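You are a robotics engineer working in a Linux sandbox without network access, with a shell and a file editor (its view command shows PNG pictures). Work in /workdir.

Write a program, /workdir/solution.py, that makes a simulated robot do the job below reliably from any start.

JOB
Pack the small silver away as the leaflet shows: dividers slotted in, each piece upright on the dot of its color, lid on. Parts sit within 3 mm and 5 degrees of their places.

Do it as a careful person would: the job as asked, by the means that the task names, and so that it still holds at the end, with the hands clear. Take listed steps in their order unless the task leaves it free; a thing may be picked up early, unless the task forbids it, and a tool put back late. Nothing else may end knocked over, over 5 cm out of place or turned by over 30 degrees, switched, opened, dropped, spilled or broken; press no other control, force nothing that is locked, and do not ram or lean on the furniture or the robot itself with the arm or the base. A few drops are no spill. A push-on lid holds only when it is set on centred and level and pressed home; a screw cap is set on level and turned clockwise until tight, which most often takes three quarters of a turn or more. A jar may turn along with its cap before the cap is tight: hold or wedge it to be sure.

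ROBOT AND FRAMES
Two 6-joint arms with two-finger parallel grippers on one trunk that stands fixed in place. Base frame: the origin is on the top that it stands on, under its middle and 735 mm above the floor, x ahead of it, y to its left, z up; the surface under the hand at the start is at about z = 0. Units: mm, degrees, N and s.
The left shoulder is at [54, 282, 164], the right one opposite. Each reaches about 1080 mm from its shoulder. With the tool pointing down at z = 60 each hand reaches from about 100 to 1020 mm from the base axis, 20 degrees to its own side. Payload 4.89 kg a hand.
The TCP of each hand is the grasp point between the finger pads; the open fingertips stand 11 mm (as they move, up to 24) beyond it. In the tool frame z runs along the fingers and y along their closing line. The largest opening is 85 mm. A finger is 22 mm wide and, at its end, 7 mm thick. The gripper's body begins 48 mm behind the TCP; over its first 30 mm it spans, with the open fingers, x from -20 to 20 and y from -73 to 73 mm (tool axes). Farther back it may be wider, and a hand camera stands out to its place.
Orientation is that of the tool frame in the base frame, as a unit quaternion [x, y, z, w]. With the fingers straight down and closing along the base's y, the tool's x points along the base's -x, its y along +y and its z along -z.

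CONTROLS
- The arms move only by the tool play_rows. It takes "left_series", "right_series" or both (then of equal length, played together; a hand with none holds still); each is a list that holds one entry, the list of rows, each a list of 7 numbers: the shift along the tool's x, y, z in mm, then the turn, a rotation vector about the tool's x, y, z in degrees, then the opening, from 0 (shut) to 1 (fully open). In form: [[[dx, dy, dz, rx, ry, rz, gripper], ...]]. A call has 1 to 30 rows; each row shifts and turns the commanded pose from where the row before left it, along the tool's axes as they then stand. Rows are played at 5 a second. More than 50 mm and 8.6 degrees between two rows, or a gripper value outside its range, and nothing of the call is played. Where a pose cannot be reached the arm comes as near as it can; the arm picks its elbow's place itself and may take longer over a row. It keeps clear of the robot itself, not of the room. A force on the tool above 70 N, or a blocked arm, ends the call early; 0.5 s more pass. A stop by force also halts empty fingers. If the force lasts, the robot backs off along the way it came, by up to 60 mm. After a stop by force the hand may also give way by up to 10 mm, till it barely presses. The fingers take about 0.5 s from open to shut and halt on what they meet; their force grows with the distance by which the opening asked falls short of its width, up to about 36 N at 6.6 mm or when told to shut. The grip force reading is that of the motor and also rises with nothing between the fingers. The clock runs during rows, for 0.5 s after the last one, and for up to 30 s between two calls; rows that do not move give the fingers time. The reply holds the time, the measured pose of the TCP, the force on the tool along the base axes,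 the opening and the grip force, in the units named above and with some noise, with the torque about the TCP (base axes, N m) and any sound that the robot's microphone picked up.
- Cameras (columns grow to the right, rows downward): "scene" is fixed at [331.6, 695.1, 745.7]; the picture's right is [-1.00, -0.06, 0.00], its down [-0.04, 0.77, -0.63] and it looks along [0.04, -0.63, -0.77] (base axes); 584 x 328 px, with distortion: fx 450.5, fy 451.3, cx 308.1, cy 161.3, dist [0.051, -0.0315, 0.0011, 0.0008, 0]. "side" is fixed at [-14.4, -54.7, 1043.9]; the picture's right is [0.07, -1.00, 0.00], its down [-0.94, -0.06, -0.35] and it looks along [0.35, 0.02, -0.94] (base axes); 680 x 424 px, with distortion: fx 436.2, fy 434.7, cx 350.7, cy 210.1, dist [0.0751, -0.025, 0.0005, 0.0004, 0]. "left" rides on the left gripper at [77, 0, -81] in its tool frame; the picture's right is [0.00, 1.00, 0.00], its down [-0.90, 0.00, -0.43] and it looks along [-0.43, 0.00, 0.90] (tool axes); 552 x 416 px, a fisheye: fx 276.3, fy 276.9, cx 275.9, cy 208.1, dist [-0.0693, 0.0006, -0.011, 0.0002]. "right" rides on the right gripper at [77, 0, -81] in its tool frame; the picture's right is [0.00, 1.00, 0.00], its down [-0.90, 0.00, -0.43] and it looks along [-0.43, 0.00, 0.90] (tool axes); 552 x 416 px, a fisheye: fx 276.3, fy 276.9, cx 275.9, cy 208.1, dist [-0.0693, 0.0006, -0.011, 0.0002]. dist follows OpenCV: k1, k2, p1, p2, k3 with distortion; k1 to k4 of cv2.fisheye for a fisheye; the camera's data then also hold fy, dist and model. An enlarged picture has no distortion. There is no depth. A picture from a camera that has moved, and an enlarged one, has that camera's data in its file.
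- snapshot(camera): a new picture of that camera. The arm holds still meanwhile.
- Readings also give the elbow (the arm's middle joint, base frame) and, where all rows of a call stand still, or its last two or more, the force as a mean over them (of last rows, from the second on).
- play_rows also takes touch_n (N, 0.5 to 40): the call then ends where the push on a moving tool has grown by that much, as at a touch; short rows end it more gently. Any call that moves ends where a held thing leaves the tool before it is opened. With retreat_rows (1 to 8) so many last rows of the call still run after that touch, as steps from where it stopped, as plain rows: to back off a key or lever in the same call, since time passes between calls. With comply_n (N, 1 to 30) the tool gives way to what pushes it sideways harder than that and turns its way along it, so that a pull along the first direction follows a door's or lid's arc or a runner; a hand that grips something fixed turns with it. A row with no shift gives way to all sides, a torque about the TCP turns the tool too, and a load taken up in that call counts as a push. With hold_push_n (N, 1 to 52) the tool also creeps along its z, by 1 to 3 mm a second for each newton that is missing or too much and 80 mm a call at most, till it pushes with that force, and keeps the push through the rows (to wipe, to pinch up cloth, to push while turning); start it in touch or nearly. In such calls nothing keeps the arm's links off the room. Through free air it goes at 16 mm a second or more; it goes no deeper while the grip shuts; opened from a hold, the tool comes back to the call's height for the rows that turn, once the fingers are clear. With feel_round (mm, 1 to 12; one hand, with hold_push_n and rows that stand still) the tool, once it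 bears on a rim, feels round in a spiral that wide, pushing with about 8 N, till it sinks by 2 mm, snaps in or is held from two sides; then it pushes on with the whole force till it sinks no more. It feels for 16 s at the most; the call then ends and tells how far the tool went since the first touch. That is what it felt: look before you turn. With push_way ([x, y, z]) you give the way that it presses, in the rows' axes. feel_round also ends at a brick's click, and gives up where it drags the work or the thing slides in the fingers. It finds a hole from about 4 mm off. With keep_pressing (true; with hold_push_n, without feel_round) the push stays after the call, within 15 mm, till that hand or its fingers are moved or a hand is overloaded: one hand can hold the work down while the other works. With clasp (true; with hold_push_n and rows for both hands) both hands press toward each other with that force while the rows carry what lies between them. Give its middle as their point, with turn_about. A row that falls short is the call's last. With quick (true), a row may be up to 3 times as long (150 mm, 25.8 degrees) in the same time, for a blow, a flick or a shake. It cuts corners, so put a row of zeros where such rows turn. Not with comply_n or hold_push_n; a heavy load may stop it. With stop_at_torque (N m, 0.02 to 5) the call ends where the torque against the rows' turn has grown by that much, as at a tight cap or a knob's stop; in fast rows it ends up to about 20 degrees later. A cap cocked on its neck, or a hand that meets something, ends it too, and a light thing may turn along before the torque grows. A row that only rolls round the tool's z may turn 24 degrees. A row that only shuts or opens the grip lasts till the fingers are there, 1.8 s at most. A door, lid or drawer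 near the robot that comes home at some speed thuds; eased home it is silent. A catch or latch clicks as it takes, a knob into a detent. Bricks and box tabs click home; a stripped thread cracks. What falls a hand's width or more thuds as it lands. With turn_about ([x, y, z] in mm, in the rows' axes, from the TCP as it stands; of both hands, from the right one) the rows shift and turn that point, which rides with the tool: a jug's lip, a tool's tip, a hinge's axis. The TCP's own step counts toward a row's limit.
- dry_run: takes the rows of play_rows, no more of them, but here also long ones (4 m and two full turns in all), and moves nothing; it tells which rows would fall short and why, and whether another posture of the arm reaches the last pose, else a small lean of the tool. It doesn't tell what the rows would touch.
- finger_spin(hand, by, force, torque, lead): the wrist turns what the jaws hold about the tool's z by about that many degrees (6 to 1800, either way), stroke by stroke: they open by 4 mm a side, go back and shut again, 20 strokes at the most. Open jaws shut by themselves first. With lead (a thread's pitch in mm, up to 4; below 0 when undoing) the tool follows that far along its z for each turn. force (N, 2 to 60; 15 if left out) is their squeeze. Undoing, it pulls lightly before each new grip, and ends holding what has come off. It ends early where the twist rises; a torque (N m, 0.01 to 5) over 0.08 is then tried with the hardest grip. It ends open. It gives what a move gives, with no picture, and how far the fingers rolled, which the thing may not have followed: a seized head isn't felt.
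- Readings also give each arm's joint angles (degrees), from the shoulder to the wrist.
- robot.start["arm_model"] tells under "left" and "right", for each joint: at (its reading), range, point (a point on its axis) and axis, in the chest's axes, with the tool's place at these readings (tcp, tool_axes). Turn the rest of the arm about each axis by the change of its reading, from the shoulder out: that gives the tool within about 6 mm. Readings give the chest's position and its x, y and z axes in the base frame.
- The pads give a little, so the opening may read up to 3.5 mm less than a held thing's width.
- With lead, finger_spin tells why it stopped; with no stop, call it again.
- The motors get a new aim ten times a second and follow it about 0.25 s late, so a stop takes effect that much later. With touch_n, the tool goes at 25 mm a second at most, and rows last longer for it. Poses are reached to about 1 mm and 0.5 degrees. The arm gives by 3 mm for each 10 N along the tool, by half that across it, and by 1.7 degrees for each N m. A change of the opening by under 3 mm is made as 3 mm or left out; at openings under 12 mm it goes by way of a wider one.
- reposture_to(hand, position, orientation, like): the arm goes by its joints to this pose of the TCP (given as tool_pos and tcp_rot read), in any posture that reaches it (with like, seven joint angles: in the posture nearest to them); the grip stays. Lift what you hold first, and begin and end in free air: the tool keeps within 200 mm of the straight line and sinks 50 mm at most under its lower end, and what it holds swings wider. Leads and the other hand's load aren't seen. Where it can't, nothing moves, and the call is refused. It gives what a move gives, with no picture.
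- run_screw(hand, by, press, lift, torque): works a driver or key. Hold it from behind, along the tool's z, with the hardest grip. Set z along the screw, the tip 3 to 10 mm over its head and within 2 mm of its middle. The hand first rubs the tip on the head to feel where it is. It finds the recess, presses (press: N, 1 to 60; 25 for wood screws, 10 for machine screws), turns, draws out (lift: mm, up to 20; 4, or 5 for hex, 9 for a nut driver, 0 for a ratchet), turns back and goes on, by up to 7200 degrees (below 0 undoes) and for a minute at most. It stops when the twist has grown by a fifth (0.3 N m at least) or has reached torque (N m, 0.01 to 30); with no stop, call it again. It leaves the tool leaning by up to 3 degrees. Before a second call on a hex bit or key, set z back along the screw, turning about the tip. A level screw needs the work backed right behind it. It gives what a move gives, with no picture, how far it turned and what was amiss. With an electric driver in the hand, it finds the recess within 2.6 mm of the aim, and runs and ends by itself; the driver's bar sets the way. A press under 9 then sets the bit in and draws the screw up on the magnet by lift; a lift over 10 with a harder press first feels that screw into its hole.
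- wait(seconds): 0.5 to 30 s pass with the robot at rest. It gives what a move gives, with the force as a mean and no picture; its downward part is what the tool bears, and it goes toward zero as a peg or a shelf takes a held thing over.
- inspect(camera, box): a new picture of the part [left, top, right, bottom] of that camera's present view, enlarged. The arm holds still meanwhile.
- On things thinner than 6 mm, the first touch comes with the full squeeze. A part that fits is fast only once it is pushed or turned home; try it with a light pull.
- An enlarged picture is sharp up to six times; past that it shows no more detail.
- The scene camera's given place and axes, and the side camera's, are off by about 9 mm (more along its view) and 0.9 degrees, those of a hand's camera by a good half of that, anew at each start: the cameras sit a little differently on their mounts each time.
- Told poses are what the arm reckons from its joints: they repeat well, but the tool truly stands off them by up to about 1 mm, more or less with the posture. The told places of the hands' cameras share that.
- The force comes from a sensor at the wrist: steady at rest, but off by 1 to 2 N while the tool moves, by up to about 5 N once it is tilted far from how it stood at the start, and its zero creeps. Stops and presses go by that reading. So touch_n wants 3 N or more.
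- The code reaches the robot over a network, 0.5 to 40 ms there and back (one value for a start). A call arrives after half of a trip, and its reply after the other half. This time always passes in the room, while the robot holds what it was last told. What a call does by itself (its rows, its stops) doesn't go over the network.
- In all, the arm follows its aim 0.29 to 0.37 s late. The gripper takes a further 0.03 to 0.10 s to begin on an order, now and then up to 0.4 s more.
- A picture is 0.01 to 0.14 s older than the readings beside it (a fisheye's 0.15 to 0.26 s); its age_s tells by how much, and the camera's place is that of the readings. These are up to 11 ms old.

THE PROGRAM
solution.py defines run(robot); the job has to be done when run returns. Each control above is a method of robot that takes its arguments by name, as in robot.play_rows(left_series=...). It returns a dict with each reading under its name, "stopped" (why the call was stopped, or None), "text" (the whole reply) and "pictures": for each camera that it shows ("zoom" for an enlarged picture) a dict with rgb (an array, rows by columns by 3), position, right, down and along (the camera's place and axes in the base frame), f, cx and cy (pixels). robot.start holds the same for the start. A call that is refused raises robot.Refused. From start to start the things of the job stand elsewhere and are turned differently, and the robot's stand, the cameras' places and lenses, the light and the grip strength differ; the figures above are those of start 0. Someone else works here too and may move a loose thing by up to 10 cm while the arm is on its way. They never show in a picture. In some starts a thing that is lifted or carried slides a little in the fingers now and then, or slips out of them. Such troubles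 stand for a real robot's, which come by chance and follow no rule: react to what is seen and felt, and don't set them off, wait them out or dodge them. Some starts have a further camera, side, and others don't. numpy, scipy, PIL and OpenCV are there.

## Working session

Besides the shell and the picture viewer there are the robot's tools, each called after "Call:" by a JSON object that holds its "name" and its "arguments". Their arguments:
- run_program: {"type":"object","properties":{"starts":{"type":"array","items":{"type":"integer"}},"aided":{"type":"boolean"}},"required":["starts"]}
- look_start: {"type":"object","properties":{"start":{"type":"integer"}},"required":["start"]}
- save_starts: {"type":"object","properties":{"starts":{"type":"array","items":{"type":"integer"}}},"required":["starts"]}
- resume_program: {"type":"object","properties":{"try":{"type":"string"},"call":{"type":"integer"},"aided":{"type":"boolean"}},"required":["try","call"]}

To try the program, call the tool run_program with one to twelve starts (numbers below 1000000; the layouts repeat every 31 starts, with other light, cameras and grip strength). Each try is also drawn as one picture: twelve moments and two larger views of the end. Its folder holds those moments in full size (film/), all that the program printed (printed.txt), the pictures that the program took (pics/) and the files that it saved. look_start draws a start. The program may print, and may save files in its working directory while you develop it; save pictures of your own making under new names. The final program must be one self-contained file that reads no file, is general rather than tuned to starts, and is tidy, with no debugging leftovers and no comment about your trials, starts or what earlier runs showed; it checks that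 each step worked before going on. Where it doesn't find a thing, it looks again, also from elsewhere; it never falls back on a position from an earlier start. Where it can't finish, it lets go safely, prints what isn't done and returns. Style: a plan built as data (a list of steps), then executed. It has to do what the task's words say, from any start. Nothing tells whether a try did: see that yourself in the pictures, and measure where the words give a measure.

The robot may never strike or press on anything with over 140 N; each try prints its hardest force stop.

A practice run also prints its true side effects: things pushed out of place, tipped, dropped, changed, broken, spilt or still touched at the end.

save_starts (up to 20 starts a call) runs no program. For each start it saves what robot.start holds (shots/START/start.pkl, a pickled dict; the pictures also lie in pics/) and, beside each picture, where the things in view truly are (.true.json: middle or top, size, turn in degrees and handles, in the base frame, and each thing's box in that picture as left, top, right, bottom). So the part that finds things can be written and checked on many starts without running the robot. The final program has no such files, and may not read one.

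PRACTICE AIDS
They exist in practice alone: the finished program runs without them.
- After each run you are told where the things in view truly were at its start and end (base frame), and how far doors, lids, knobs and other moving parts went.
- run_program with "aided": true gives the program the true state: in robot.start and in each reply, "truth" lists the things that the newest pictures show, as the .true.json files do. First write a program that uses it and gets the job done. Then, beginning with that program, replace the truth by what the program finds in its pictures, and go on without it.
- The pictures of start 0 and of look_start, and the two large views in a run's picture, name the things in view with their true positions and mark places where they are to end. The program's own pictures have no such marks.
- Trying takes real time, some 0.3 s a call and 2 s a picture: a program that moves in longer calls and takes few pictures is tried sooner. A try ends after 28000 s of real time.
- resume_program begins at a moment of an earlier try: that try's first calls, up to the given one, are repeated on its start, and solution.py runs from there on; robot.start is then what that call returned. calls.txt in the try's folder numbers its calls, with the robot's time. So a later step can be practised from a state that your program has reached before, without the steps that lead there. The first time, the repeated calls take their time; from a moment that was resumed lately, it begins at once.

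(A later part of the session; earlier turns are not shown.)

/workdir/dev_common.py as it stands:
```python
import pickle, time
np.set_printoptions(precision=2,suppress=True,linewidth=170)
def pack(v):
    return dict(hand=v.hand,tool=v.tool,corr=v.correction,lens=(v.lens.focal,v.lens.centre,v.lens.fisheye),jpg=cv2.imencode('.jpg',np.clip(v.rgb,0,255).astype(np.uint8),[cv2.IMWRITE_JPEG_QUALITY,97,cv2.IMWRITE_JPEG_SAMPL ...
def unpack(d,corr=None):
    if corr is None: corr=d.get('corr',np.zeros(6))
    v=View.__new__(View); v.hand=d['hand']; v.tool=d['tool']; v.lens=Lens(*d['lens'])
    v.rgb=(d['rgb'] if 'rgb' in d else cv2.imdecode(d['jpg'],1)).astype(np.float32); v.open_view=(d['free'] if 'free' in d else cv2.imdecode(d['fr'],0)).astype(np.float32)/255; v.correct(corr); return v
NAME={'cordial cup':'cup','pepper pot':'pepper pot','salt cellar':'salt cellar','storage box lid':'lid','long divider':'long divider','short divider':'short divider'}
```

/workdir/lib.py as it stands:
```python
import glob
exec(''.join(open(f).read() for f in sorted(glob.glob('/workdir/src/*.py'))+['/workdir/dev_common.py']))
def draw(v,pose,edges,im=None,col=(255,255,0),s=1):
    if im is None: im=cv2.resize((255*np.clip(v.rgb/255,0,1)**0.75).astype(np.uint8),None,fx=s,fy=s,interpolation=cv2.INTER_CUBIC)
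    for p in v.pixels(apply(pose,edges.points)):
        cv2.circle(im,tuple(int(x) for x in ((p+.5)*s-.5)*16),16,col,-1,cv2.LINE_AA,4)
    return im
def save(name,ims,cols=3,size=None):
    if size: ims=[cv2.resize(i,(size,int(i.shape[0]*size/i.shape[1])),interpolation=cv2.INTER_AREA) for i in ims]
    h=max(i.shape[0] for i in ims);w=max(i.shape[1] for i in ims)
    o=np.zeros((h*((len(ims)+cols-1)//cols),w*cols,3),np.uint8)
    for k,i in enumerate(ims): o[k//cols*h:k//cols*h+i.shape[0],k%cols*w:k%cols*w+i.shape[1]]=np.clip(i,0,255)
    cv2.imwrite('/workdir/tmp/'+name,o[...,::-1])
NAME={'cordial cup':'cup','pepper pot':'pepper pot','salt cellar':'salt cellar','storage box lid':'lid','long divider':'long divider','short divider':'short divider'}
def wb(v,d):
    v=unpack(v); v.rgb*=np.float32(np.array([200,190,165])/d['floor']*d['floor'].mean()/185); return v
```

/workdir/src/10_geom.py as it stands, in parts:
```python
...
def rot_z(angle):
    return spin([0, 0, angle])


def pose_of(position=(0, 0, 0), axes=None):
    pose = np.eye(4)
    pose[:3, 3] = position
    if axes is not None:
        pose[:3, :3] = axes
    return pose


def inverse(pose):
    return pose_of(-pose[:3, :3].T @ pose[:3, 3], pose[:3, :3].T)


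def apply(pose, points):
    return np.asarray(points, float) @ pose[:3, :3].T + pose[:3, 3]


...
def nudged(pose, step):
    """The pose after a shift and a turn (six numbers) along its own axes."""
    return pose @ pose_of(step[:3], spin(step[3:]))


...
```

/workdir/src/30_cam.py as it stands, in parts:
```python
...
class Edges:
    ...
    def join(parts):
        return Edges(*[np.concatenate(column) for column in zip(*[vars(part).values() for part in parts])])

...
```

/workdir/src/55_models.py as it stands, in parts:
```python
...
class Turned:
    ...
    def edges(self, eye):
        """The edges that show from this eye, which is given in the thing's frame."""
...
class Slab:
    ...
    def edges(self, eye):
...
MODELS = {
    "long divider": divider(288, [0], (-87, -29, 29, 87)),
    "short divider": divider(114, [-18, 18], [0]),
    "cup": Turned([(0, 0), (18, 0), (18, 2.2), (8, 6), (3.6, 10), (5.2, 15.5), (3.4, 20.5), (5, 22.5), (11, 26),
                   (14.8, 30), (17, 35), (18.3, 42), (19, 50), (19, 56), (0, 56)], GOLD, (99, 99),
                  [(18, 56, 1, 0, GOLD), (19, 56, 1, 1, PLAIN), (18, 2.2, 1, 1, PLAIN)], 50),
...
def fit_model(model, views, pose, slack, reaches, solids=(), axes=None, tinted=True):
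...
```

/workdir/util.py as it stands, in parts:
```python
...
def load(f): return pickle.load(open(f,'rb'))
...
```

```bash
cd /workdir && L=runs/016_start3/log.txt; wc -l $L; sed -n '1,200p' $L | grep -v candidates | cut -c1-190 | sed -n '8,125p'
```

```text
486 runs/016_start3/log.txt
 state122
  fit5 c128 measure long divider sh=0.86 at=[315.  256.8  23.2] moved=[ 1.  -1.2  0.2] 0.4deg tilt=0.4 yaw=-180.0 err=[ 0.  -0.2  0.2] ttilt=0 tyaw=0.0
 next_move c128 0.0s long divider [315.04 256.84  23.17] tilt 0 -> right cost 0.5/0.1 slant 0 legs 2 goals 1 [235.12  47.17  35.52]
  fit6 c132 confirm long divider sh=1.00 at=[314.7 256.7  23.2] moved=[-0.4 -0.1  0. ] 0.1deg tilt=0.4 yaw=180.0 err=[-0.3 -0.3  0.2] ttilt=0 tyaw=0.0
  fit7 c142 confirm long divider sh=1.00 at=[314.7 256.5  23.2] moved=[ 0.  -0.3  0. ] 0.1deg tilt=0.4 yaw=179.9 err=[-0.3 -0.5  0.2] ttilt=0 tyaw=0.0
 pick c144 9.8s opening 2.9 F [-0.2  0.  -0.1]
  fit8 c148 check_hold long divider sh=0.78 at=[234.5  47.3 107.1] moved=[-0.4 -0.  -0. ] 0.0deg tilt=0.3 yaw=90.2 err=[-0.5  0.3  0.1] ttilt=0 tyaw=-90.0
 box_in c149 0.1s [-0.16  0.09  0.  ] -0.02
   call 159 {'touch_n': 5} pos [235.5, 49.1, 56.1] F [0.1, -0.3, 1.9] T [0.15, 0.0, -0.01] touch []
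 lower c159 9.5s short -0.5 goal [234.96  47.26  35.52] 89.97
   call 160 {'hold_push_n': 14} pos [235.6, 49.4, 56.0] F [-2.1, -2.4, 14.4] T [-0.08, 0.0, -0.01]  []
 press_home c160 3.6s short -0.6
  fit9 c169 measure long divider sh=0.51 at=[235.3  48.6  35.3] moved=[-0.3  0.1  0.4] 0.7deg tilt=0.7 yaw=90.0 err=[0.3 0.6 0.3] ttilt=0 tyaw=-90.0
== pack short divider 1 of 4 c169 200s
 state169
  fit10 c175 measure short divider sh=0.83 at=[239.7 317.3  23.8] moved=[-0.3 -0.7  0.8] 0.2deg tilt=0.2 yaw=180.0 err=[-0.3  0.3  0.8] ttilt=0 tyaw=0.0
 next_move c175 0.1s short divider [239.7  317.29  23.79] tilt 0 -> right cost 3.1/0.0 slant 0 legs 2 goals 1 [235.1  -39.83  35.52]
  fit11 c179 confirm short divider sh=0.99 at=[240.  316.8  23.8] moved=[ 0.3 -0.5  0. ] 0.0deg tilt=0.2 yaw=180.0 err=[-0.  -0.2  0.8] ttilt=0 tyaw=0.0
  fit12 c189 confirm short divider sh=0.95 at=[239.9 316.6  23.8] moved=[-0.1 -0.2  0. ] 0.0deg tilt=0.2 yaw=179.9 err=[-0.1 -0.4  0.8] ttilt=0 tyaw=0.0
 pick c191 10.0s opening 2.9 F [ 0.   0.1 -0.2]
  fit13 c195 check_hold short divider sh=0.85 at=[233.8 -39.5 106.1] moved=[-0.  -0.5  0. ] 0.0deg tilt=0.2 yaw=-180.0 err=[-0.2 -0.5  1.1] ttilt=0 tyaw=0.0
 box_in c196 0.1s [-0.2   0.16  0.  ] 0.02
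   call 206 {'touch_n': 5} pos [217.2, -39.9, 56.1] F [-0.2, 0.1, 1.6] T [0.01, -0.06, 0.01] touch []
 lower c206 10.3s short 0.1 goal [234.93 -39.67  35.52] -179.99
   call 207 {'hold_push_n': 14} pos [217.5, -39.6, 56.0] F [-2.6, -2.4, 14.4] T [-0.01, -0.22, 0.0]  []
 press_home c207 2.2s short 0.0
  fit14 c216 measure short divider sh=0.93 at=[235.5 -39.6  35.1] moved=[-0.1 -0.1 -0.5] 0.3deg tilt=0.5 yaw=-180.0 err=[ 0.5 -0.6  0.1] ttilt=0 tyaw=0.0
== pack short divider 2 of 4 c216 237s
 state216
  fit15 c222 measure short divider sh=0.84 at=[390.1 317.   23. ] moved=[ 0.1 -1.   0. ] 0.3deg tilt=0.3 yaw=180.0 err=[ 0.1 -0.   0. ] ttilt=0 tyaw=0.0
 next_move c222 0.1s short divider [390.09 316.95  23.04] tilt 0 -> right cost 3.2/0.1 slant 0 legs 2 goals 1 [235.12  18.17  35.52]
  fit16 c226 confirm short divider sh=1.00 at=[390.2 316.9  23. ] moved=[ 0.1 -0.1  0. ] 0.0deg tilt=0.3 yaw=179.9 err=[ 0.2 -0.1  0. ] ttilt=0 tyaw=0.0
  fit17 c236 confirm short divider sh=1.00 at=[389.7 316.4  23. ] moved=[-0.4 -0.4  0. ] 0.0deg tilt=0.3 yaw=179.9 err=[-0.3 -0.6  0. ] ttilt=0 tyaw=0.0
 pick c238 10.0s opening 2.9 F [-0.3  0.4 -0.6]
  fit18 c242 check_hold short divider sh=0.76 at=[236.4  17.2 105.4] moved=[-0.  -0.5 -0. ] 0.0deg tilt=0.3 yaw=179.9 err=[ 0.4 -0.8  0.4] ttilt=0 tyaw=0.0
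 box_in c243 0.1s [0.09 0.15 0.  ] 0.02
   call 253 {'touch_n': 5} pos [217.7, 18.3, 55.7] F [-0.2, 0.3, 1.2] T [-0.05, -0.07, 0.0] touch []
 lower c253 8.6s short -0.3 goal [235.22  18.32  35.52] -179.99
   call 254 {'hold_push_n': 14} pos [217.9, 18.6, 55.4] F [-2.3, -2.1, 13.5] T [-0.07, -0.13, -0.04]  []
 press_home c254 2.1s short -0.6
  fit19 c263 measure short divider sh=0.95 at=[235.5  19.1  35.4] moved=[-0.   0.5  0.5] 2.8deg tilt=2.7 yaw=-180.0 err=[-0.5  0.1  0.4] ttilt=0 tyaw=0.0
== pack short divider 3 of 4 c263 273s
 state263
  fit20 c270 measure short divider sh=0.86 at=[240.1 376.9  23.3] moved=[ 0.1 -1.1  0.3] 0.3deg tilt=0.3 yaw=180.0 err=[ 0.1 -0.1  0.3] ttilt=0 tyaw=0.0
 next_move c270 0.1s short divider [240.12 376.88  23.31] tilt 0 -> right cost 3.2/0.1 slant 0 legs 2 goals 1 [235.13  76.17  35.52]
  fit21 c274 confirm short divider sh=1.00 at=[239.9 377.1  23.3] moved=[-0.3  0.2  0. ] 0.0deg tilt=0.3 yaw=180.0 err=[-0.1  0.1  0.3] ttilt=0 tyaw=0.0
  fit22 c284 confirm short divider sh=0.98 at=[239.8 376.6  23.3] moved=[-0.  -0.5  0. ] 0.1deg tilt=0.3 yaw=179.9 err=[-0.2 -0.4  0.3] ttilt=0 tyaw=0.0
 pick c286 9.7s opening 2.9 F [-0.3  0.1 -0.1]
  fit23 c290 check_hold short divider sh=0.82 at=[235.5  75.9 105.6] moved=[ 0.  -0.5 -0. ] 0.0deg tilt=0.3 yaw=-179.7 err=[-0.5 -0.1 -0.4] ttilt=0 tyaw=0.0
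 box_in c291 0.1s [0.04 0.21 0.  ] 0.01
   call 301 {'touch_n': 5} pos [218.1, 76.4, 56.2] F [-0.3, 0.3, 1.1] T [0.01, -0.05, 0.01] touch []
 lower c301 9.5s short -0.3 goal [235.16  76.38  35.52] -180.00
   call 302 {'hold_push_n': 14} pos [218.2, 76.8, 56.2] F [-1.8, -2.2, 13.5] T [-0.11, 0.0, -0.04]  []
 press_home c302 2.0s short -0.3
  fit24 c312 measure short divider sh=0.95 at=[236.6  76.8  33.4] moved=[ 0.6 -0.2 -1.8] 1.6deg tilt=1.8 yaw=-180.0 err=[ 0.6 -0.2 -1.6] ttilt=0 tyaw=0.0
 next_move c312 0.1s short divider [236.59  76.75  33.4 ] tilt 2 -> right cost 6.1/2.5 slant 0 legs 2 goals 1 [235.13  76.17  35.52]
  fit25 c317 confirm short divider sh=0.97 at=[236.   76.8  33.4] moved=[-0.6  0.   0. ] 0.0deg tilt=1.8 yaw=180.0 err=[ 0.  -0.2 -1.6] ttilt=0 tyaw=0.0
  fit26 c327 confirm short divider sh=0.91 at=[235.6  76.7  33.4] moved=[-0.4 -0.1  0. ] 0.0deg tilt=1.8 yaw=180.0 err=[-0.4 -0.3 -1.6] ttilt=0 tyaw=0.0
 pick c329 10.4s opening 2.9 F [-0.5  0.1 -0.1]
  fit27 c333 check_hold short divider sh=0.80 at=[236.   75.5 106.8] moved=[-0.  -0.4  0. ] 0.0deg tilt=0.3 yaw=179.9 err=[-0.  -0.5 -1.2] ttilt=1 tyaw=0.0
 box_in c334 0.1s [0.12 0.31 0.  ] 0.06
   call 344 {'touch_n': 5} pos [254.0, 76.7, 54.9] F [-0.4, 0.1, 1.1] T [-0.03, -0.09, 0.02] touch []
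 lower c344 9.3s short -1.0 goal [235.22  76.49  35.52] -179.95
   call 345 {'hold_push_n': 14} pos [253.8, 76.8, 54.0] F [-2.5, -2.5, 13.3] T [-0.1, -0.21, 0.02]  []
 press_home c345 2.1s short -1.9
  fit28 c355 measure short divider sh=0.94 at=[236.1  76.8  35.4] moved=[0.2 0.  2. ] 0.7deg tilt=0.3 yaw=-180.0 err=[ 0.1 -0.2  0.4] ttilt=0 tyaw=0.0
== pack short divider 4 of 4 c355 340s
 state355
  fit29 c362 measure short divider sh=0.85 at=[390.1 376.9  23.3] moved=[ 2.1 -1.1  0.3] 0.3deg tilt=0.3 yaw=180.0 err=[ 0.1 -0.1  0.3] ttilt=0 tyaw=0.0
 next_move c362 0.1s short divider [390.08 376.9   23.3 ] tilt 0 -> right cost 3.3/0.1 slant 0 legs 2 goals 1 [235.14 134.17  35.52]
  fit30 c366 confirm short divider sh=1.00 at=[389.8 376.9  23.3] moved=[-0.2  0.1  0. ] 0.0deg tilt=0.3 yaw=180.0 err=[-0.2 -0.1  0.3] ttilt=0 tyaw=0.0
  fit31 c376 confirm short divider sh=0.97 at=[389.8 376.5  23.3] moved=[-0.  -0.5  0. ] 0.0deg tilt=0.3 yaw=180.0 err=[-0.2 -0.5  0.3] ttilt=0 tyaw=0.0
 pick c378 9.8s opening 2.9 F [-0.4  0.1  0. ]
  fit32 c382 check_hold short divider sh=0.85 at=[234.3 134.6 107.5] moved=[-0.  -0.5 -0. ] 0.0deg tilt=0.1 yaw=179.8 err=[-0.7 -0.4  0.5] ttilt=0 tyaw=0.0
 box_in c383 0.1s [0.13 0.11 0.  ] 0.02
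   call 393 {'touch_n': 5} pos [218.1, 134.9, 55.8] F [-0.4, 0.1, 1.4] T [0.01, -0.1, 0.02] touch []
 lower c393 9.7s short -0.0 goal [235.23 134.29  35.52] -179.99
   call 394 {'hold_push_n': 14} pos [218.2, 135.2, 55.7] F [-2.4, -3.8, 15.7] T [-0.09, -0.04, -0.01]  []
 press_home c394 1.9s short -0.1
  fit33 c404 measure short divider sh=0.81 at=[236.2 134.8  34.9] moved=[ 0.4 -0.5 -0.6] 0.3deg tilt=0.4 yaw=-180.0 err=[ 0.2 -0.2 -0.1] ttilt=0 tyaw=0.0
== pack cup 1 of 6 c404 376s
 state404
  fit34 c412 measure cup sh=0.11 at=[117.8  86.5  17.7] moved=[ 1.3  0.  -1.3] 5.2deg tilt=90.5 yaw=-2.6 err=[ 66.8 -67.5 -10.3] ttilt=0 tyaw=49.0
  fit35 c412 measure cup sh=0.14 at=[117.4  86.   23.4] moved=[ 0.9 -0.5 -2.2] 1.9deg tilt=103.7 yaw=-0.1 err=[ 66.4 -68.   -4.6] ttilt=0 tyaw=49.0
!! pack cup 1 of 6: a cup is not where it was
 state412
   dry 419 right hand would fall short: row 10, 11, 12 (row 10: the arm would meet the robot's body; short by 16.0 mm and 5.0 degrees; another posture of the arm reaches the last pose)
 stock2 c423 3 ['cup']
  fit36 c430 measure cup sh=0.82 at=[ 350.8 -157.6   36. ] moved=[ 0.8  0.4 -0. ] 0.3deg tilt=0.3 yaw=0.0 err=[-0.2  0.4 -0. ] ttilt=0 tyaw=-90.0
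  fit37 c430 measure cup sh=0.83 at=[ 350.8 -157.6   36. ] moved=[0. 0. 0.] 0.0deg tilt=0.0 yaw=0.0 err=[-0.2  0.4  0. ] ttilt=0 tyaw=-90.0
 next_move c430 0.7s cup [ 350.84 -157.6    36.  ] tilt 0 -> right cost 1.5/0.0 slant 0 legs 2 goals 1 [205.11 -10.82  48.52]
  fit38 c434 confirm cup sh=0.88 at=[ 350.5 -157.7   36. ] moved=[-0.3 -0.1  0. ] 0.0deg tilt=0.0 yaw=135.0 err=[-0.5  0.3  0. ] ttilt=0 tyaw=-90.0
  fit39 c444 confirm cup sh=0.82 at=[ 350.5 -157.9   36. ] moved=[-0.  -0.2  0. ] 0.0deg tilt=0.0 yaw=135.0 err=[-0.5  0.1  0. ] ttilt=0 tyaw=-90.0
 pick c446 11.7s opening 36.0 F [-0.2  0.1 -0.6]
  fit40 c450 check_hold cup sh=0.81 at=[205.6 -13.2 121.4] moved=[ 0.6 -1.5  1.4] 0.8deg tilt=1.2 yaw=120.3 err=[ 0.6 -1.2  1.4] ttilt=1 tyaw=-105.0
 box_in c451 0.1s [0.31 0.35 0.  ] -0.03
   call 461 {'touch_n': 5} pos [205.1, -7.7, 77.6] F [0.1, 0.2, 1.4] T [0.01, 0.05, 0.01] touch []
 lower c461 6.7s short 1.0 goal [205.39 -10.45  48.52] 119.96
  fit41 c470 measure cup sh=0.85 at=[205.5  -9.4  48.2] moved=[ 0.1 -0.9  0.2] 0.4deg tilt=0.4 yaw=0.0 err=[-0.5 -0.4  0.2] ttilt=0 tyaw=-105.0
  fit42 c470 measure cup sh=0.85 at=[205.5  -9.3  48. ] moved=[-0.  0.  0.] 0.0deg tilt=0.0 yaw=0.0 err=[-0.5 -0.3  0. ] ttilt=0 tyaw=-105.0
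== pack cup 2 of 6 c470 425s
 state470
  fit43 c476 measure cup sh=0.84 at=[ 301.9 -234.8   36.3] moved=[-0.1  1.2  0.3] 0.1deg tilt=0.1 yaw=0.0 err=[-0.1  0.2  0.3] ttilt=0 tyaw=-65.0
  fit44 c476 measure cup sh=0.80 at=[ 301.9 -234.8   36. ] moved=[0. 0. 0.] 0.0deg tilt=0.0 yaw=0.0 err=[-0.1  0.2  0. ] ttilt=0 tyaw=-65.0
 next_move c476 0.3s cup [ 301.94 -234.81   36.  ] tilt 0 -> right cost 1.5/0.0 slant 0 legs 2 goals 1 [265.11 -10.83  48.52]
  fit45 c480 confirm cup sh=0.92 at=[ 301.5 -234.7   36. ] moved=[-0.4  0.1  0. ] 0.0deg tilt=0.0 yaw=120.0 err=[-0.5  0.3  0. ] ttilt=0 tyaw=-65.0
  fit46 c490 confirm cup sh=0.82 at=[ 301.2 -234.6   36. ] moved=[-0.3  0.   0. ] 0.0deg tilt=0.0 yaw=120.0 err=[-0.8  0.4  0. ] ttilt=0 tyaw=-65.0
 pick c492 10.2s opening 37.2 F [ 0.4  0.2 -0.2]
  fit47 c496 check_hold cup sh=0.76 at=[264.7 -11.4 120.5] moved=[-0.2 -0.6  0.2] 0.4deg tilt=0.5 yaw=120.0 err=[-0.3 -0.4  0.5] ttilt=0 tyaw=-65.0
 box_in c497 0.1s [-0.14  0.49  0.  ] 0.00
   call 507 {'touch_n': 5} pos [265.4, -10.7, 77.8] F [0.1, 0.4, 1.1] T [-0.03, 0.04, 0.03] touch []
 lower c507 6.4s short -0.2 goal [264.97 -10.34  48.52] 119.99
  fit48 c516 measure cup sh=0.83 at=[265.2 -10.8  48.5] moved=[ 0.3 -0.4  0.5] 0.3deg tilt=0.3 yaw=0.0 err=[0.2 0.2 0.5] ttilt=0 tyaw=-65.0
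  fit49 c516 measure cup sh=0.74 at=[265.3 -10.9  48. ] moved=[ 0.1 -0.1  0. ] 0.0deg tilt=0.0 yaw=0.0 err=[0.3 0.1 0. ] ttilt=0 tyaw=-65.0
== pack cup 3 of 6 c516 457s
 state516
  fit50 c523 measure cup sh=0.88 at=[ 51.2 153.6  28. ] moved=[-0.8 -0.4  0. ] 0.4deg tilt=0.4 yaw=-0.0 err=[ 0.2 -0.4  0. ] ttilt=0 tyaw=49.0
  fit51 c523 measure cup sh=0.84 at=[ 51.2 153.6  28. ] moved=[-0.  0.  0.] 0.0deg tilt=0.0 yaw=0.0 err=[ 0.2 -0.4  0. ] ttilt=0 tyaw=49.0
```

View /workdir/runs/016_start3/film.png

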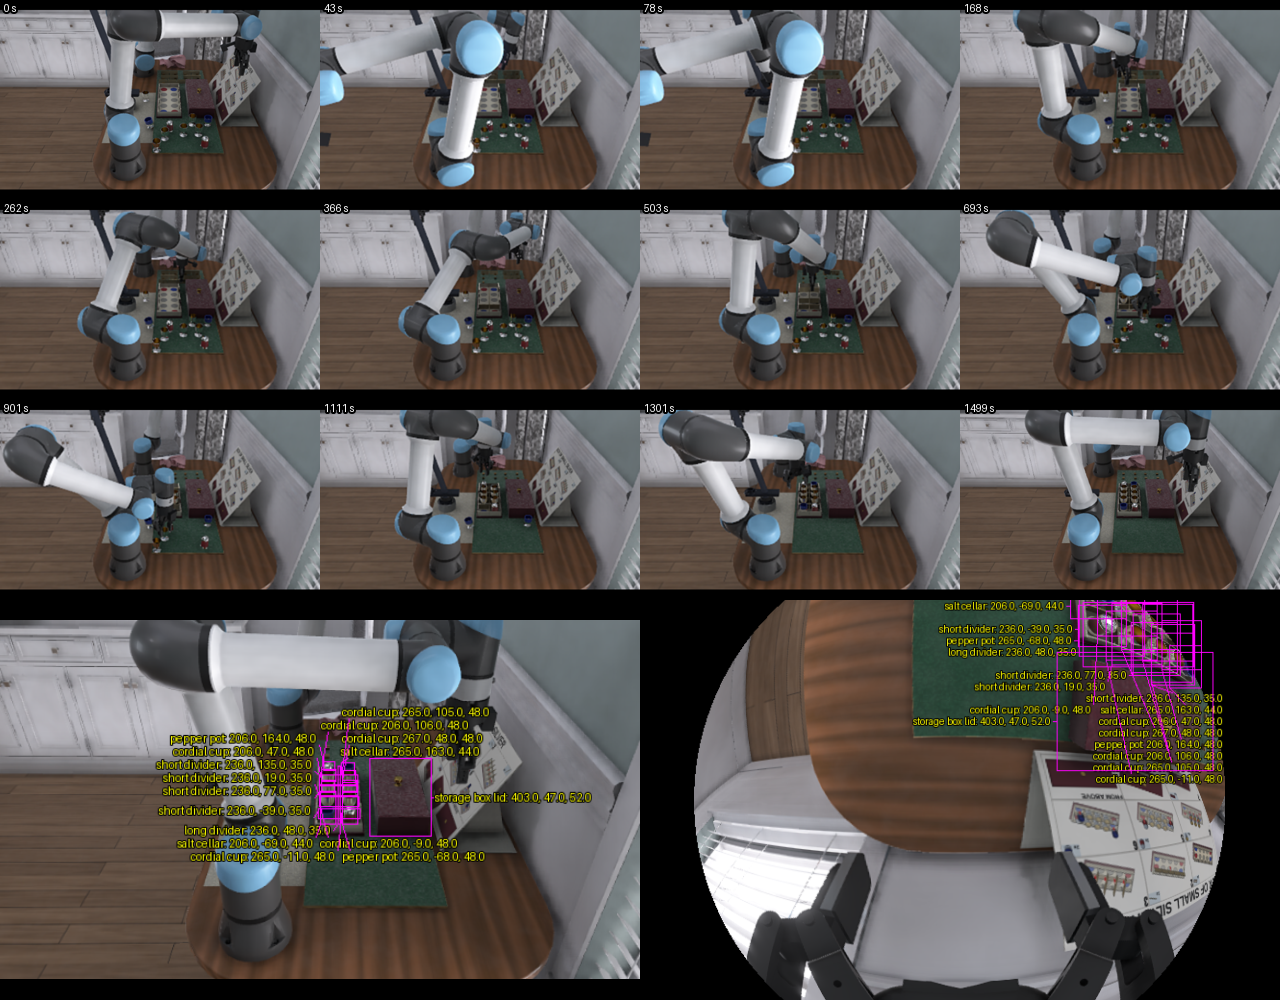

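```bash
cd /workdir && L=runs/016_start3/log.txt; head -12 $L | cut -c1-250; echo ...; awk '/== pack cup 3/,/== check/' $L | grep -E "==|next_move|check_hold|lower|NOT|!!|dry|pick|STOP" | sed 's/ at=\[[^]]*\]//; s/ttilt.*//' | cut -c1-130; awk '/== check/,0' $L | grep divider | sed 's/ttilt.*//' | head -22 | cut -c1-160
```

```text
== find the box and the things c0 0s
 stock1 c110 14 ['lid', 'long divider', 'short divider', 'salt cellar', 'pepper pot', 'cup']
 candidates c110 3.4s lid [406.  52.  40.]0! [404. 126.  40.]0?
 candidates c110 3.3s long divider [314. 258.  23.]0! [174.  48.  23.]0! [318. 378.  23.]0? [316. 378.  23.]0? [312. 378.  23.]0? [310. 378.  23.]0? [308. 378.  23.]0? [306. 378.  23.]0?
 candidates c110 1.4s short divider [240. 318.  23.]0! [240. 378.  23.]0! [388. 378.  23.]0! [390. 318.  23.]0! [174. -38.  23.]0! [ 234. -100.   23.]0! [174. 118.  23.]0? [224. 258.  23.]0?
 candidates c110 2.5s salt cellar [ 430.  -158.    31.5]0! [ 136.   -168.     27.74]17! [278.   178.    47.74]17? [198. -68.  40.]90?
 candidates c110 4.0s pepper pot [ 394. -308.   36.]0! [ 236. -198.   36.]0? [ 302. -236.   36.]0? [262. -72.  39.]90? [206. 168.  48.]0? [ 178. -336.   28.]0? [ 350.   -158.     40.33]17? [96.   74.   32.33]17?
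  fit1 c116 measure pepper pot sh=0.71 at=[ 237.  -199.    34.4] moved=[ 1.   1.  -1.6] 0.7deg tilt=0.7 yaw=-0.0 err=[-0.  -0.  -1.6] ttilt=0 tyaw=-119.0
  fit2 c116 measure pepper pot sh=0.57 at=[ 236.8 -199.    36. ] moved=[-0.1 -0.   0. ] 0.0deg tilt=0.0 yaw=0.0 err=[-0.2 -0.   0. ] ttilt=0 tyaw=-119.0
 candidates c116 14.9s cup [ 302. -232.   36.]0! [ 376. -232.   36.]0! [ 212. -260.   36.]0! [ 178. -338.   28.]0! [ 350. -154.   36.]0! [ 180. -334.   36.]0? [100.  72.  28.]0? [102.  74.  28.]0?
  fit3 c122 measure cup sh=0.81 at=[100.5  70.5  27.6] moved=[ 0.5  0.5 -0.4] 0.3deg tilt=0.3 yaw=-0.0 err=[-0.5 -0.5 -0.4] ttilt=0 tyaw=50.0
  fit4 c122 measure cup sh=0.74 at=[100.5  70.5  28. ] moved=[ 0. -0.  0.] 0.0deg tilt=0.0 yaw=0.0 err=[-0.5 -0.5  0. ] ttilt=0 tyaw=50.0
...
== pack cup 3 of 6 c516 457s
 next_move c523 0.6s cup [ 51.18 153.64  28.  ] tilt 0 -> right cost 2.4/0.3 slant 15 legs 2 goals 1 [205.12  47.18  48.52]
 pick c540 10.0s opening 37.2 F [ 0.1  0.  -0.5]
  fit54 c544 check_hold cup sh=0.70 moved=[-1.7 -1.8  1.1] 1.0deg tilt=1.1 yaw=59.9 err=[-1.4 -1.6  0.8] 
 lower c555 6.2s short 0.9 goal [205.61  47.75  48.52] 59.90
 next_move c564 0.5s cup [206.69  49.38  48.  ] tilt 0 -> right cost 2.5/1.3 slant 30 legs 2 goals 1 [205.12  47.18  48.52]
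 pick c580 9.1s opening 37.6 F [-0.5 -0.5  0.1]
  fit59 c584 check_hold cup sh=0.71 moved=[-0.4  1.5  0. ] 0.8deg tilt=1.0 yaw=-60.0 err=[0.3 0.1 0.7] 
 lower c595 6.9s short 0.1 goal [205.9   47.66  48.52] -60.09
== pack cup 4 of 6 c604 514s
 next_move c610 0.5s cup [ 374.32 -233.88   36.  ] tilt 0 -> right cost 1.6/0.0 slant 0 legs 2 goals 1 [265.12  47.17  48.52]
 pick c626 9.4s opening 36.4 F [-0.1  0.3 -1. ]
  fit66 c630 check_hold cup sh=0.76 moved=[-0.6 -0.1  0.3] 0.4deg tilt=0.3 yaw=45.0 err=[-0.3 -0.   0.5] 
 lower c641 6.5s short 0.1 goal [265.65  47.69  48.52] 44.96
== pack cup 5 of 6 c650 546s
 next_move c656 0.6s cup [ 213.38 -261.62   36.  ] tilt 0 -> right cost 1.8/0.2 slant 0 legs 2 goals 1 [205.13 105.18  48.52]
 pick c672 10.3s opening 36.8 F [ 0.1  0.5 -0.2]
  fit73 c676 check_hold cup sh=0.72 moved=[-1.  -0.1  0.2] 0.8deg tilt=0.6 yaw=45.0 err=[-0.1  0.2 -0. ] 
 lower c687 6.4s short -0.3 goal [205.74 106.09  48.52] 44.95
== pack cup 6 of 6 c696 577s
 next_move c702 0.4s cup [ 178.22 -335.57   36.  ] tilt 0 -> right cost 2.8/1.5 slant 30 legs 2 goals 1 [265.13 105.17  48.52]
 pick c719 10.3s opening 36.8 F [-0.1 -0.1  0. ]
  fit80 c724 check_hold cup sh=0.96 moved=[-0.4  0.3 -0.8] 0.2deg tilt=0.1 yaw=45.4 err=[ 0.2  0.3 -0.3] 
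 lower c735 7.0s short -0.6 goal [265.56 105.88  48.52] 45.02
== pack pepper pot 1 of 2 c744 611s
 next_move c750 1.5s pepper pot [ 237.51 -198.81   36.  ] tilt 0 -> right cost 2.5/1.0 slant 15 legs 2 goals 1 [265.1  -68.83  48.
 pick c766 10.4s opening 32.4 F [-0.1  0.5 -1. ]
  fit87 c770 check_hold pepper pot sh=0.93 moved=[ 0.6  0.1 -2. ] 0.1deg tilt=0.2 yaw=-44.9 err=[ 0.4 -0.1 -1.6] 
 lower c781 6.5s short -2.0 goal [265.75 -68.47  48.52] -45.00
== pack pepper pot 2 of 2 c790 642s
 next_move c796 1.5s pepper pot [ 394.23 -310.17   36.  ] tilt 0 -> right cost 2.6/0.7 slant 0 legs 2 goals 1 [205.14 163.18  48.5
 pick c812 9.5s opening 32.4 F [-0.3  0.1 -0.9]
  fit94 c816 check_hold pepper pot sh=0.70 moved=[-0.1  0.5  0. ] 1.1deg tilt=0.9 yaw=45.0 err=[-0.3  0.1  0. ] 
 lower c827 6.8s short 0.1 goal [205.66 163.69  48.52] 44.95
== pack salt cellar 1 of 2 c836 674s
 next_move c842 0.3s salt cellar [ 429.62 -157.78   31.5 ] tilt 0 -> right cost 1.0/0.3 slant 15 legs 2 goals 1 [205.1  -68.82  44
 pick c858 10.2s opening 39.3 F [-0.4  0.2 -0.7]
  fit101 c862 check_hold salt cellar sh=0.75 moved=[ 0.3  0.9 -0.9] 3.4deg tilt=3.4 yaw=44.8 err=[ 0.9  2.  -0.7] 
 lower c873 7.1s short 0.4 goal [205.65 -67.99  44.02] 44.91
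== pack salt cellar 2 of 2 c882 707s
 next_move c889 0.5s salt cellar [ 135.17 -168.89   27.46] tilt 14 -> right cost 1.2/0.2 slant 15 legs 2 goals 1 [265.14 163.17  4
 pick c906 10.9s opening 39.3 F [ 0.  -0.2 -0.7]
  fit107 c910 check_hold salt cellar sh=0.83 moved=[ 0.4  1.  -1.1] 0.9deg tilt=1.1 yaw=44.8 err=[ 0.1  0.5 -0.7] 
 lower c921 7.8s short -1.0 goal [265.63 163.85  44.02] 45.00
== check the box's contents c930 740s
  fit110 c939 measure short divider sh=0.75 at=[235.  -38.9  35.3] moved=[-0.5  0.7  0.2] 0.6deg tilt=0.2 yaw=180.0 err=[-1.   0.1  0.3] 
  fit111 c939 measure short divider sh=0.60 at=[235.   19.   35.1] moved=[-0.5 -0.1 -0.3] 2.7deg tilt=0.1 yaw=-180.0 err=[-1.   0.   0.1] 
  fit120 c948 measure long divider sh=0.82 at=[236.2  49.3  34.7] moved=[ 0.9  0.7 -0.5] 0.5deg tilt=0.2 yaw=90.0 err=[ 0.2  1.3 -0.3] 
  fit121 c948 measure short divider sh=0.76 at=[238.5  77.   34.9] moved=[ 2.5  0.2 -0.5] 0.3deg tilt=0.2 yaw=-180.0 err=[ 2.5 -0.  -0.1] 
  fit122 c948 measure short divider sh=0.76 at=[236.2 135.   34.9] moved=[-0.1  0.3  0. ] 0.5deg tilt=0.1 yaw=-180.0 err=[ 0.2  0.  -0.1] 
  fit135 c954 measure long divider sh=0.69 at=[235.1  49.2  36.6] moved=[-1.  -0.1  1.9] 3.0deg tilt=3.2 yaw=90.0 err=[-0.9  1.2  1.6] 
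 next_move c954 0.0s long divider [235.14  49.2   36.6 ] tilt 3 -> None
!! check the box's contents: no way to take the long divider
  fit136 c963 measure short divider sh=0.84 at=[233.  -38.6  35.1] moved=[-2.   0.3 -0.3] 0.2deg tilt=0.1 yaw=-180.0 err=[-3.   0.4  0.1] 
  fit137 c963 measure short divider sh=0.66 at=[235.8  19.4  35. ] moved=[ 0.8  0.4 -0.2] 0.1deg tilt=0.1 yaw=-180.0 err=[-0.2  0.4 -0. ] 
  fit146 c972 measure long divider sh=0.95 at=[236.1  49.2  33.6] moved=[ 0.9  0.  -3. ] 3.1deg tilt=0.2 yaw=90.0 err=[ 0.1  1.2 -1.4] 
  fit147 c972 measure short divider sh=0.81 at=[238.7  77.4  35.3] moved=[0.2 0.4 0.4] 0.2deg tilt=0.1 yaw=-179.9 err=[2.7 0.4 0.3] 
  fit148 c972 measure short divider sh=0.83 at=[237.2 135.4  35.3] moved=[1.1 0.3 0.4] 0.2deg tilt=0.2 yaw=180.0 err=[1.2 0.4 0.3] 
  fit161 c978 measure short divider sh=0.90 at=[233.8 -37.1  32.6] moved=[ 0.7  1.5 -2.4] 6.0deg tilt=6.0 yaw=180.0 err=[-2.2  1.9 -2.4] 
 next_move c978 0.0s short divider [233.79 -37.12  32.62] tilt 6 -> None
!! check the box's contents: no way to take the short divider
  fit162 c987 measure short divider sh=0.71 at=[233.1 -37.3  35.3] moved=[-0.7 -0.2  2.7] 1.1deg tilt=5.4 yaw=-179.9 err=[-2.9  1.7  0.3] 
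  fit163 c987 measure short divider sh=0.69 at=[237.8  19.2  35.6] moved=[ 1.9 -0.3  0.6] 0.1deg tilt=0.2 yaw=180.0 err=[1.8 0.2 0.6] 
  fit172 c996 measure long divider sh=0.82 at=[236.3  49.4  33.3] moved=[ 0.3  0.2 -0.2] 2.5deg tilt=2.4 yaw=90.0 err=[ 0.3  1.4 -1.7] 
  fit173 c996 measure short divider sh=0.73 at=[238.7  77.6  35.1] moved=[ 0.   0.2 -0.2] 0.1deg tilt=0.0 yaw=-180.0 err=[2.7 0.6 0.1] 
  fit174 c996 measure short divider sh=0.80 at=[236.8 135.5  35.3] moved=[-0.4  0.1  0. ] 0.2deg tilt=0.0 yaw=-180.0 err=[0.8 0.5 0.3] 
  fit187 c1002 measure short divider sh=0.80 at=[233.8 -37.4  35.4] moved=[ 0.7 -0.1  0.1] 0.9deg tilt=4.5 yaw=-180.0 err=[-2.2  1.6  0.4] 
```

```bash
cd /workdir && cat >> lib.py <<'E'

def loadfit(run,n):
    D=pickle.load(open(f'runs/{run}/fit{n}.pkl','rb'))
    D['views']=[unpack(pickle.load(open(f'runs/{run}/view{v}.pkl','rb'))) for v in D['views']]
    D['solids']=[globals()[a](**b) for a,b in D['solids']]
    return D
E
cat > e9.py <<'E'
from lib import *
run='016_start3'
for n in (9,14,19,24,28,33,110,111,120,121,122,135,136,137,146,147,148,161,162,172,187):
    D=loadfit(run,n); m=MODELS[D['kind']]; t=D['truth']
    y=t['centre'][1]; y=47.5 if 'long' in D['kind'] else min((-87,-29,29,87),key=lambda a:abs(a+47-y))+47.5
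    pose=pose_of((235.5,y,35),rot_z(t['yaw'])); out=[]
    for dz,pitch in ((0,0),(-4,0),(-8,0),(-6,2.5*288/m.size[0])):
        p0=nudged(pose,(0,0,dz,0,pitch,0))
        p,sh=fit_model(m,D['views'],p0,(0,0.3,1,0,0.5,0),(1.4,1,0.8),D['solids'],tinted=False)
        d=inverse(p0)@p
        out.append(f'sh {sh:.2f} y{d[1,3]:5.1f} z{d[2,3]:5.1f} e{abs(d[2,0])*m.size[0]/2:4.1f}')
    print(n,D['kind'][:5],len(D['views']),' | '.join(out))
ims=[]
for n in (1,83,87,94):
    D=loadfit(run,n); t=D['truth']; m=MODELS['pepper pot']; print(D['kind'],D['who'],t['centre'])
    p=D['out'].copy(); p[2,3]=t['centre'][2]
    for v in D['views'][:2]: ims.append(draw(v,p,m.edges(apply(inverse(p),v.eye))))
save('a.png',ims,3)
E
python3 e9.py
```

```text
9 long  2 sh 0.50 y -0.0 z  0.1 e 0.3 | sh 0.50 y -0.0 z  4.1 e 0.3 | sh 0.35 y  0.7 z -1.0 e 0.4 | sh 0.25 y  0.1 z  0.1 e 1.9
14 short 2 sh 0.91 y -0.2 z  0.2 e 0.2 | sh 0.90 y -0.2 z  4.1 e 0.3 | sh 0.90 y -0.2 z  8.1 e 0.3 | sh 0.87 y -0.2 z  5.8 e 6.0
19 short 2 sh 0.93 y -0.1 z  0.4 e 0.0 | sh 0.93 y -0.1 z  4.4 e 0.1 | sh 0.93 y -0.1 z  8.4 e 0.1 | sh 0.90 y -0.1 z  6.7 e 6.0
24 short 2 sh 0.94 y -0.1 z -1.7 e 0.6 | sh 0.95 y -0.1 z  2.1 e 0.7 | sh 0.95 y -0.1 z  6.2 e 0.7 | sh 0.94 y -0.1 z  4.2 e 6.4
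28 short 2 sh 0.92 y  0.3 z  0.4 e 0.1 | sh 0.92 y  0.3 z  4.4 e 0.1 | sh 0.77 y -0.9 z -1.4 e 0.0 | sh 0.95 y  0.3 z  6.5 e 6.2
33 short 2 sh 0.80 y  0.2 z -0.3 e 0.2 | sh 0.80 y  0.2 z  3.7 e 0.2 | sh 0.79 y  0.2 z  7.7 e 0.2 | sh 0.80 y  0.2 z  5.8 e 6.6
110 short 3 sh 0.73 y  0.6 z  0.3 e 0.1 | sh 0.59 y -1.1 z  1.1 e 0.1 | sh 0.53 y  0.2 z  1.9 e 0.1 | sh 0.27 y  0.6 z  1.8 e 0.1
111 short 3 sh 0.64 y  0.6 z  0.2 e 0.1 | sh 0.59 y -0.3 z  1.0 e 0.1 | sh 0.28 y  1.3 z -0.1 e 0.0 | sh 0.29 y  0.5 z  0.8 e 0.0
120 long  3 sh 0.81 y  0.7 z -0.2 e 0.3 | sh 0.81 y  0.7 z  3.8 e 0.3 | sh 0.81 y  0.7 z  7.8 e 0.3 | sh 0.81 y  0.7 z  5.8 e 6.0
121 short 3 sh 0.74 y  0.5 z -0.1 e 0.2 | sh 0.43 y -0.8 z -2.5 e 0.1 | sh 0.45 y -0.7 z  1.5 e 0.1 | sh 0.27 y -1.2 z -1.0 e 1.0
122 short 3 sh 0.75 y  0.5 z -0.1 e 0.1 | sh 0.69 y -0.7 z  0.7 e 0.1 | sh 0.48 y  0.3 z -0.3 e 0.2 | sh 0.35 y -0.1 z  0.4 e 1.3
135 long  2 sh 0.59 y  0.5 z  0.9 e 0.9 | sh 0.60 y  0.5 z  5.1 e 0.4 | sh 0.60 y  0.5 z  9.1 e 0.4 | sh 0.60 y  0.5 z  7.2 e 6.6
136 short 3 sh 0.82 y  0.9 z  0.1 e 0.1 | sh 0.37 y -0.9 z  0.9 e 0.0 | sh 0.38 y -0.6 z -0.2 e 0.1 | sh 0.27 y -0.2 z -2.1 e 2.6
137 short 3 sh 0.66 y  0.9 z -0.1 e 0.1 | sh 0.55 y -0.3 z -0.2 e 0.1 | sh 0.34 y  1.6 z -0.6 e 0.1 | sh 0.27 y  0.9 z  0.1 e 0.5
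146 long  3 sh 0.92 y  0.6 z -1.4 e 0.4 | sh 0.93 y  0.6 z  2.6 e 0.4 | sh 0.92 y  0.6 z  6.6 e 0.4 | sh 0.93 y  0.6 z  4.6 e 5.8
147 short 3 sh 0.77 y  0.9 z  0.3 e 0.0 | sh 0.50 y -0.3 z -2.0 e 0.0 | sh 0.50 y -0.3 z  2.0 e 0.0 | sh 0.25 y -0.4 z -1.2 e 0.2
148 short 3 sh 0.77 y  0.9 z  0.3 e 0.0 | sh 0.72 y -0.4 z  1.1 e 0.0 | sh 0.48 y  0.4 z -0.4 e 0.1 | sh 0.29 y  0.7 z  0.5 e 0.0
161 short 2 sh 0.96 y  0.8 z -2.5 e 0.0 | sh 0.96 y  0.8 z  1.3 e 0.1 | sh 0.96 y  0.8 z  5.3 e 0.1 | sh 0.97 y  0.8 z  3.2 e 5.5
162 short 3 sh 0.73 y  0.8 z  0.3 e 0.1 | sh 0.58 y -1.0 z  1.1 e 0.1 | sh 0.53 y  0.3 z  1.8 e 0.0 | sh 0.54 y  0.3 z -0.2 e 6.3
172 long  3 sh 0.83 y  0.2 z -1.9 e 1.7 | sh 0.84 y  0.2 z  1.9 e 1.8 | sh 0.84 y  0.2 z  6.0 e 1.7 | sh 0.82 y  0.2 z  3.8 e 3.9
187 short 2 sh 0.84 y  1.0 z  0.3 e 0.2 | sh 0.84 y  1.0 z  4.4 e 0.2 | sh 0.83 y  1.0 z  8.4 e 0.2 | sh 0.84 y  1.0 z  6.3 e 5.7
pepper pot measure [237.0, -199.0, 36.0]
pepper pot measure [237.0, -199.0, 36.0]
pepper pot check_hold [265.0, -68.0, 120.0]
pepper pot check_hold [204.0, 162.0, 119.0]
```

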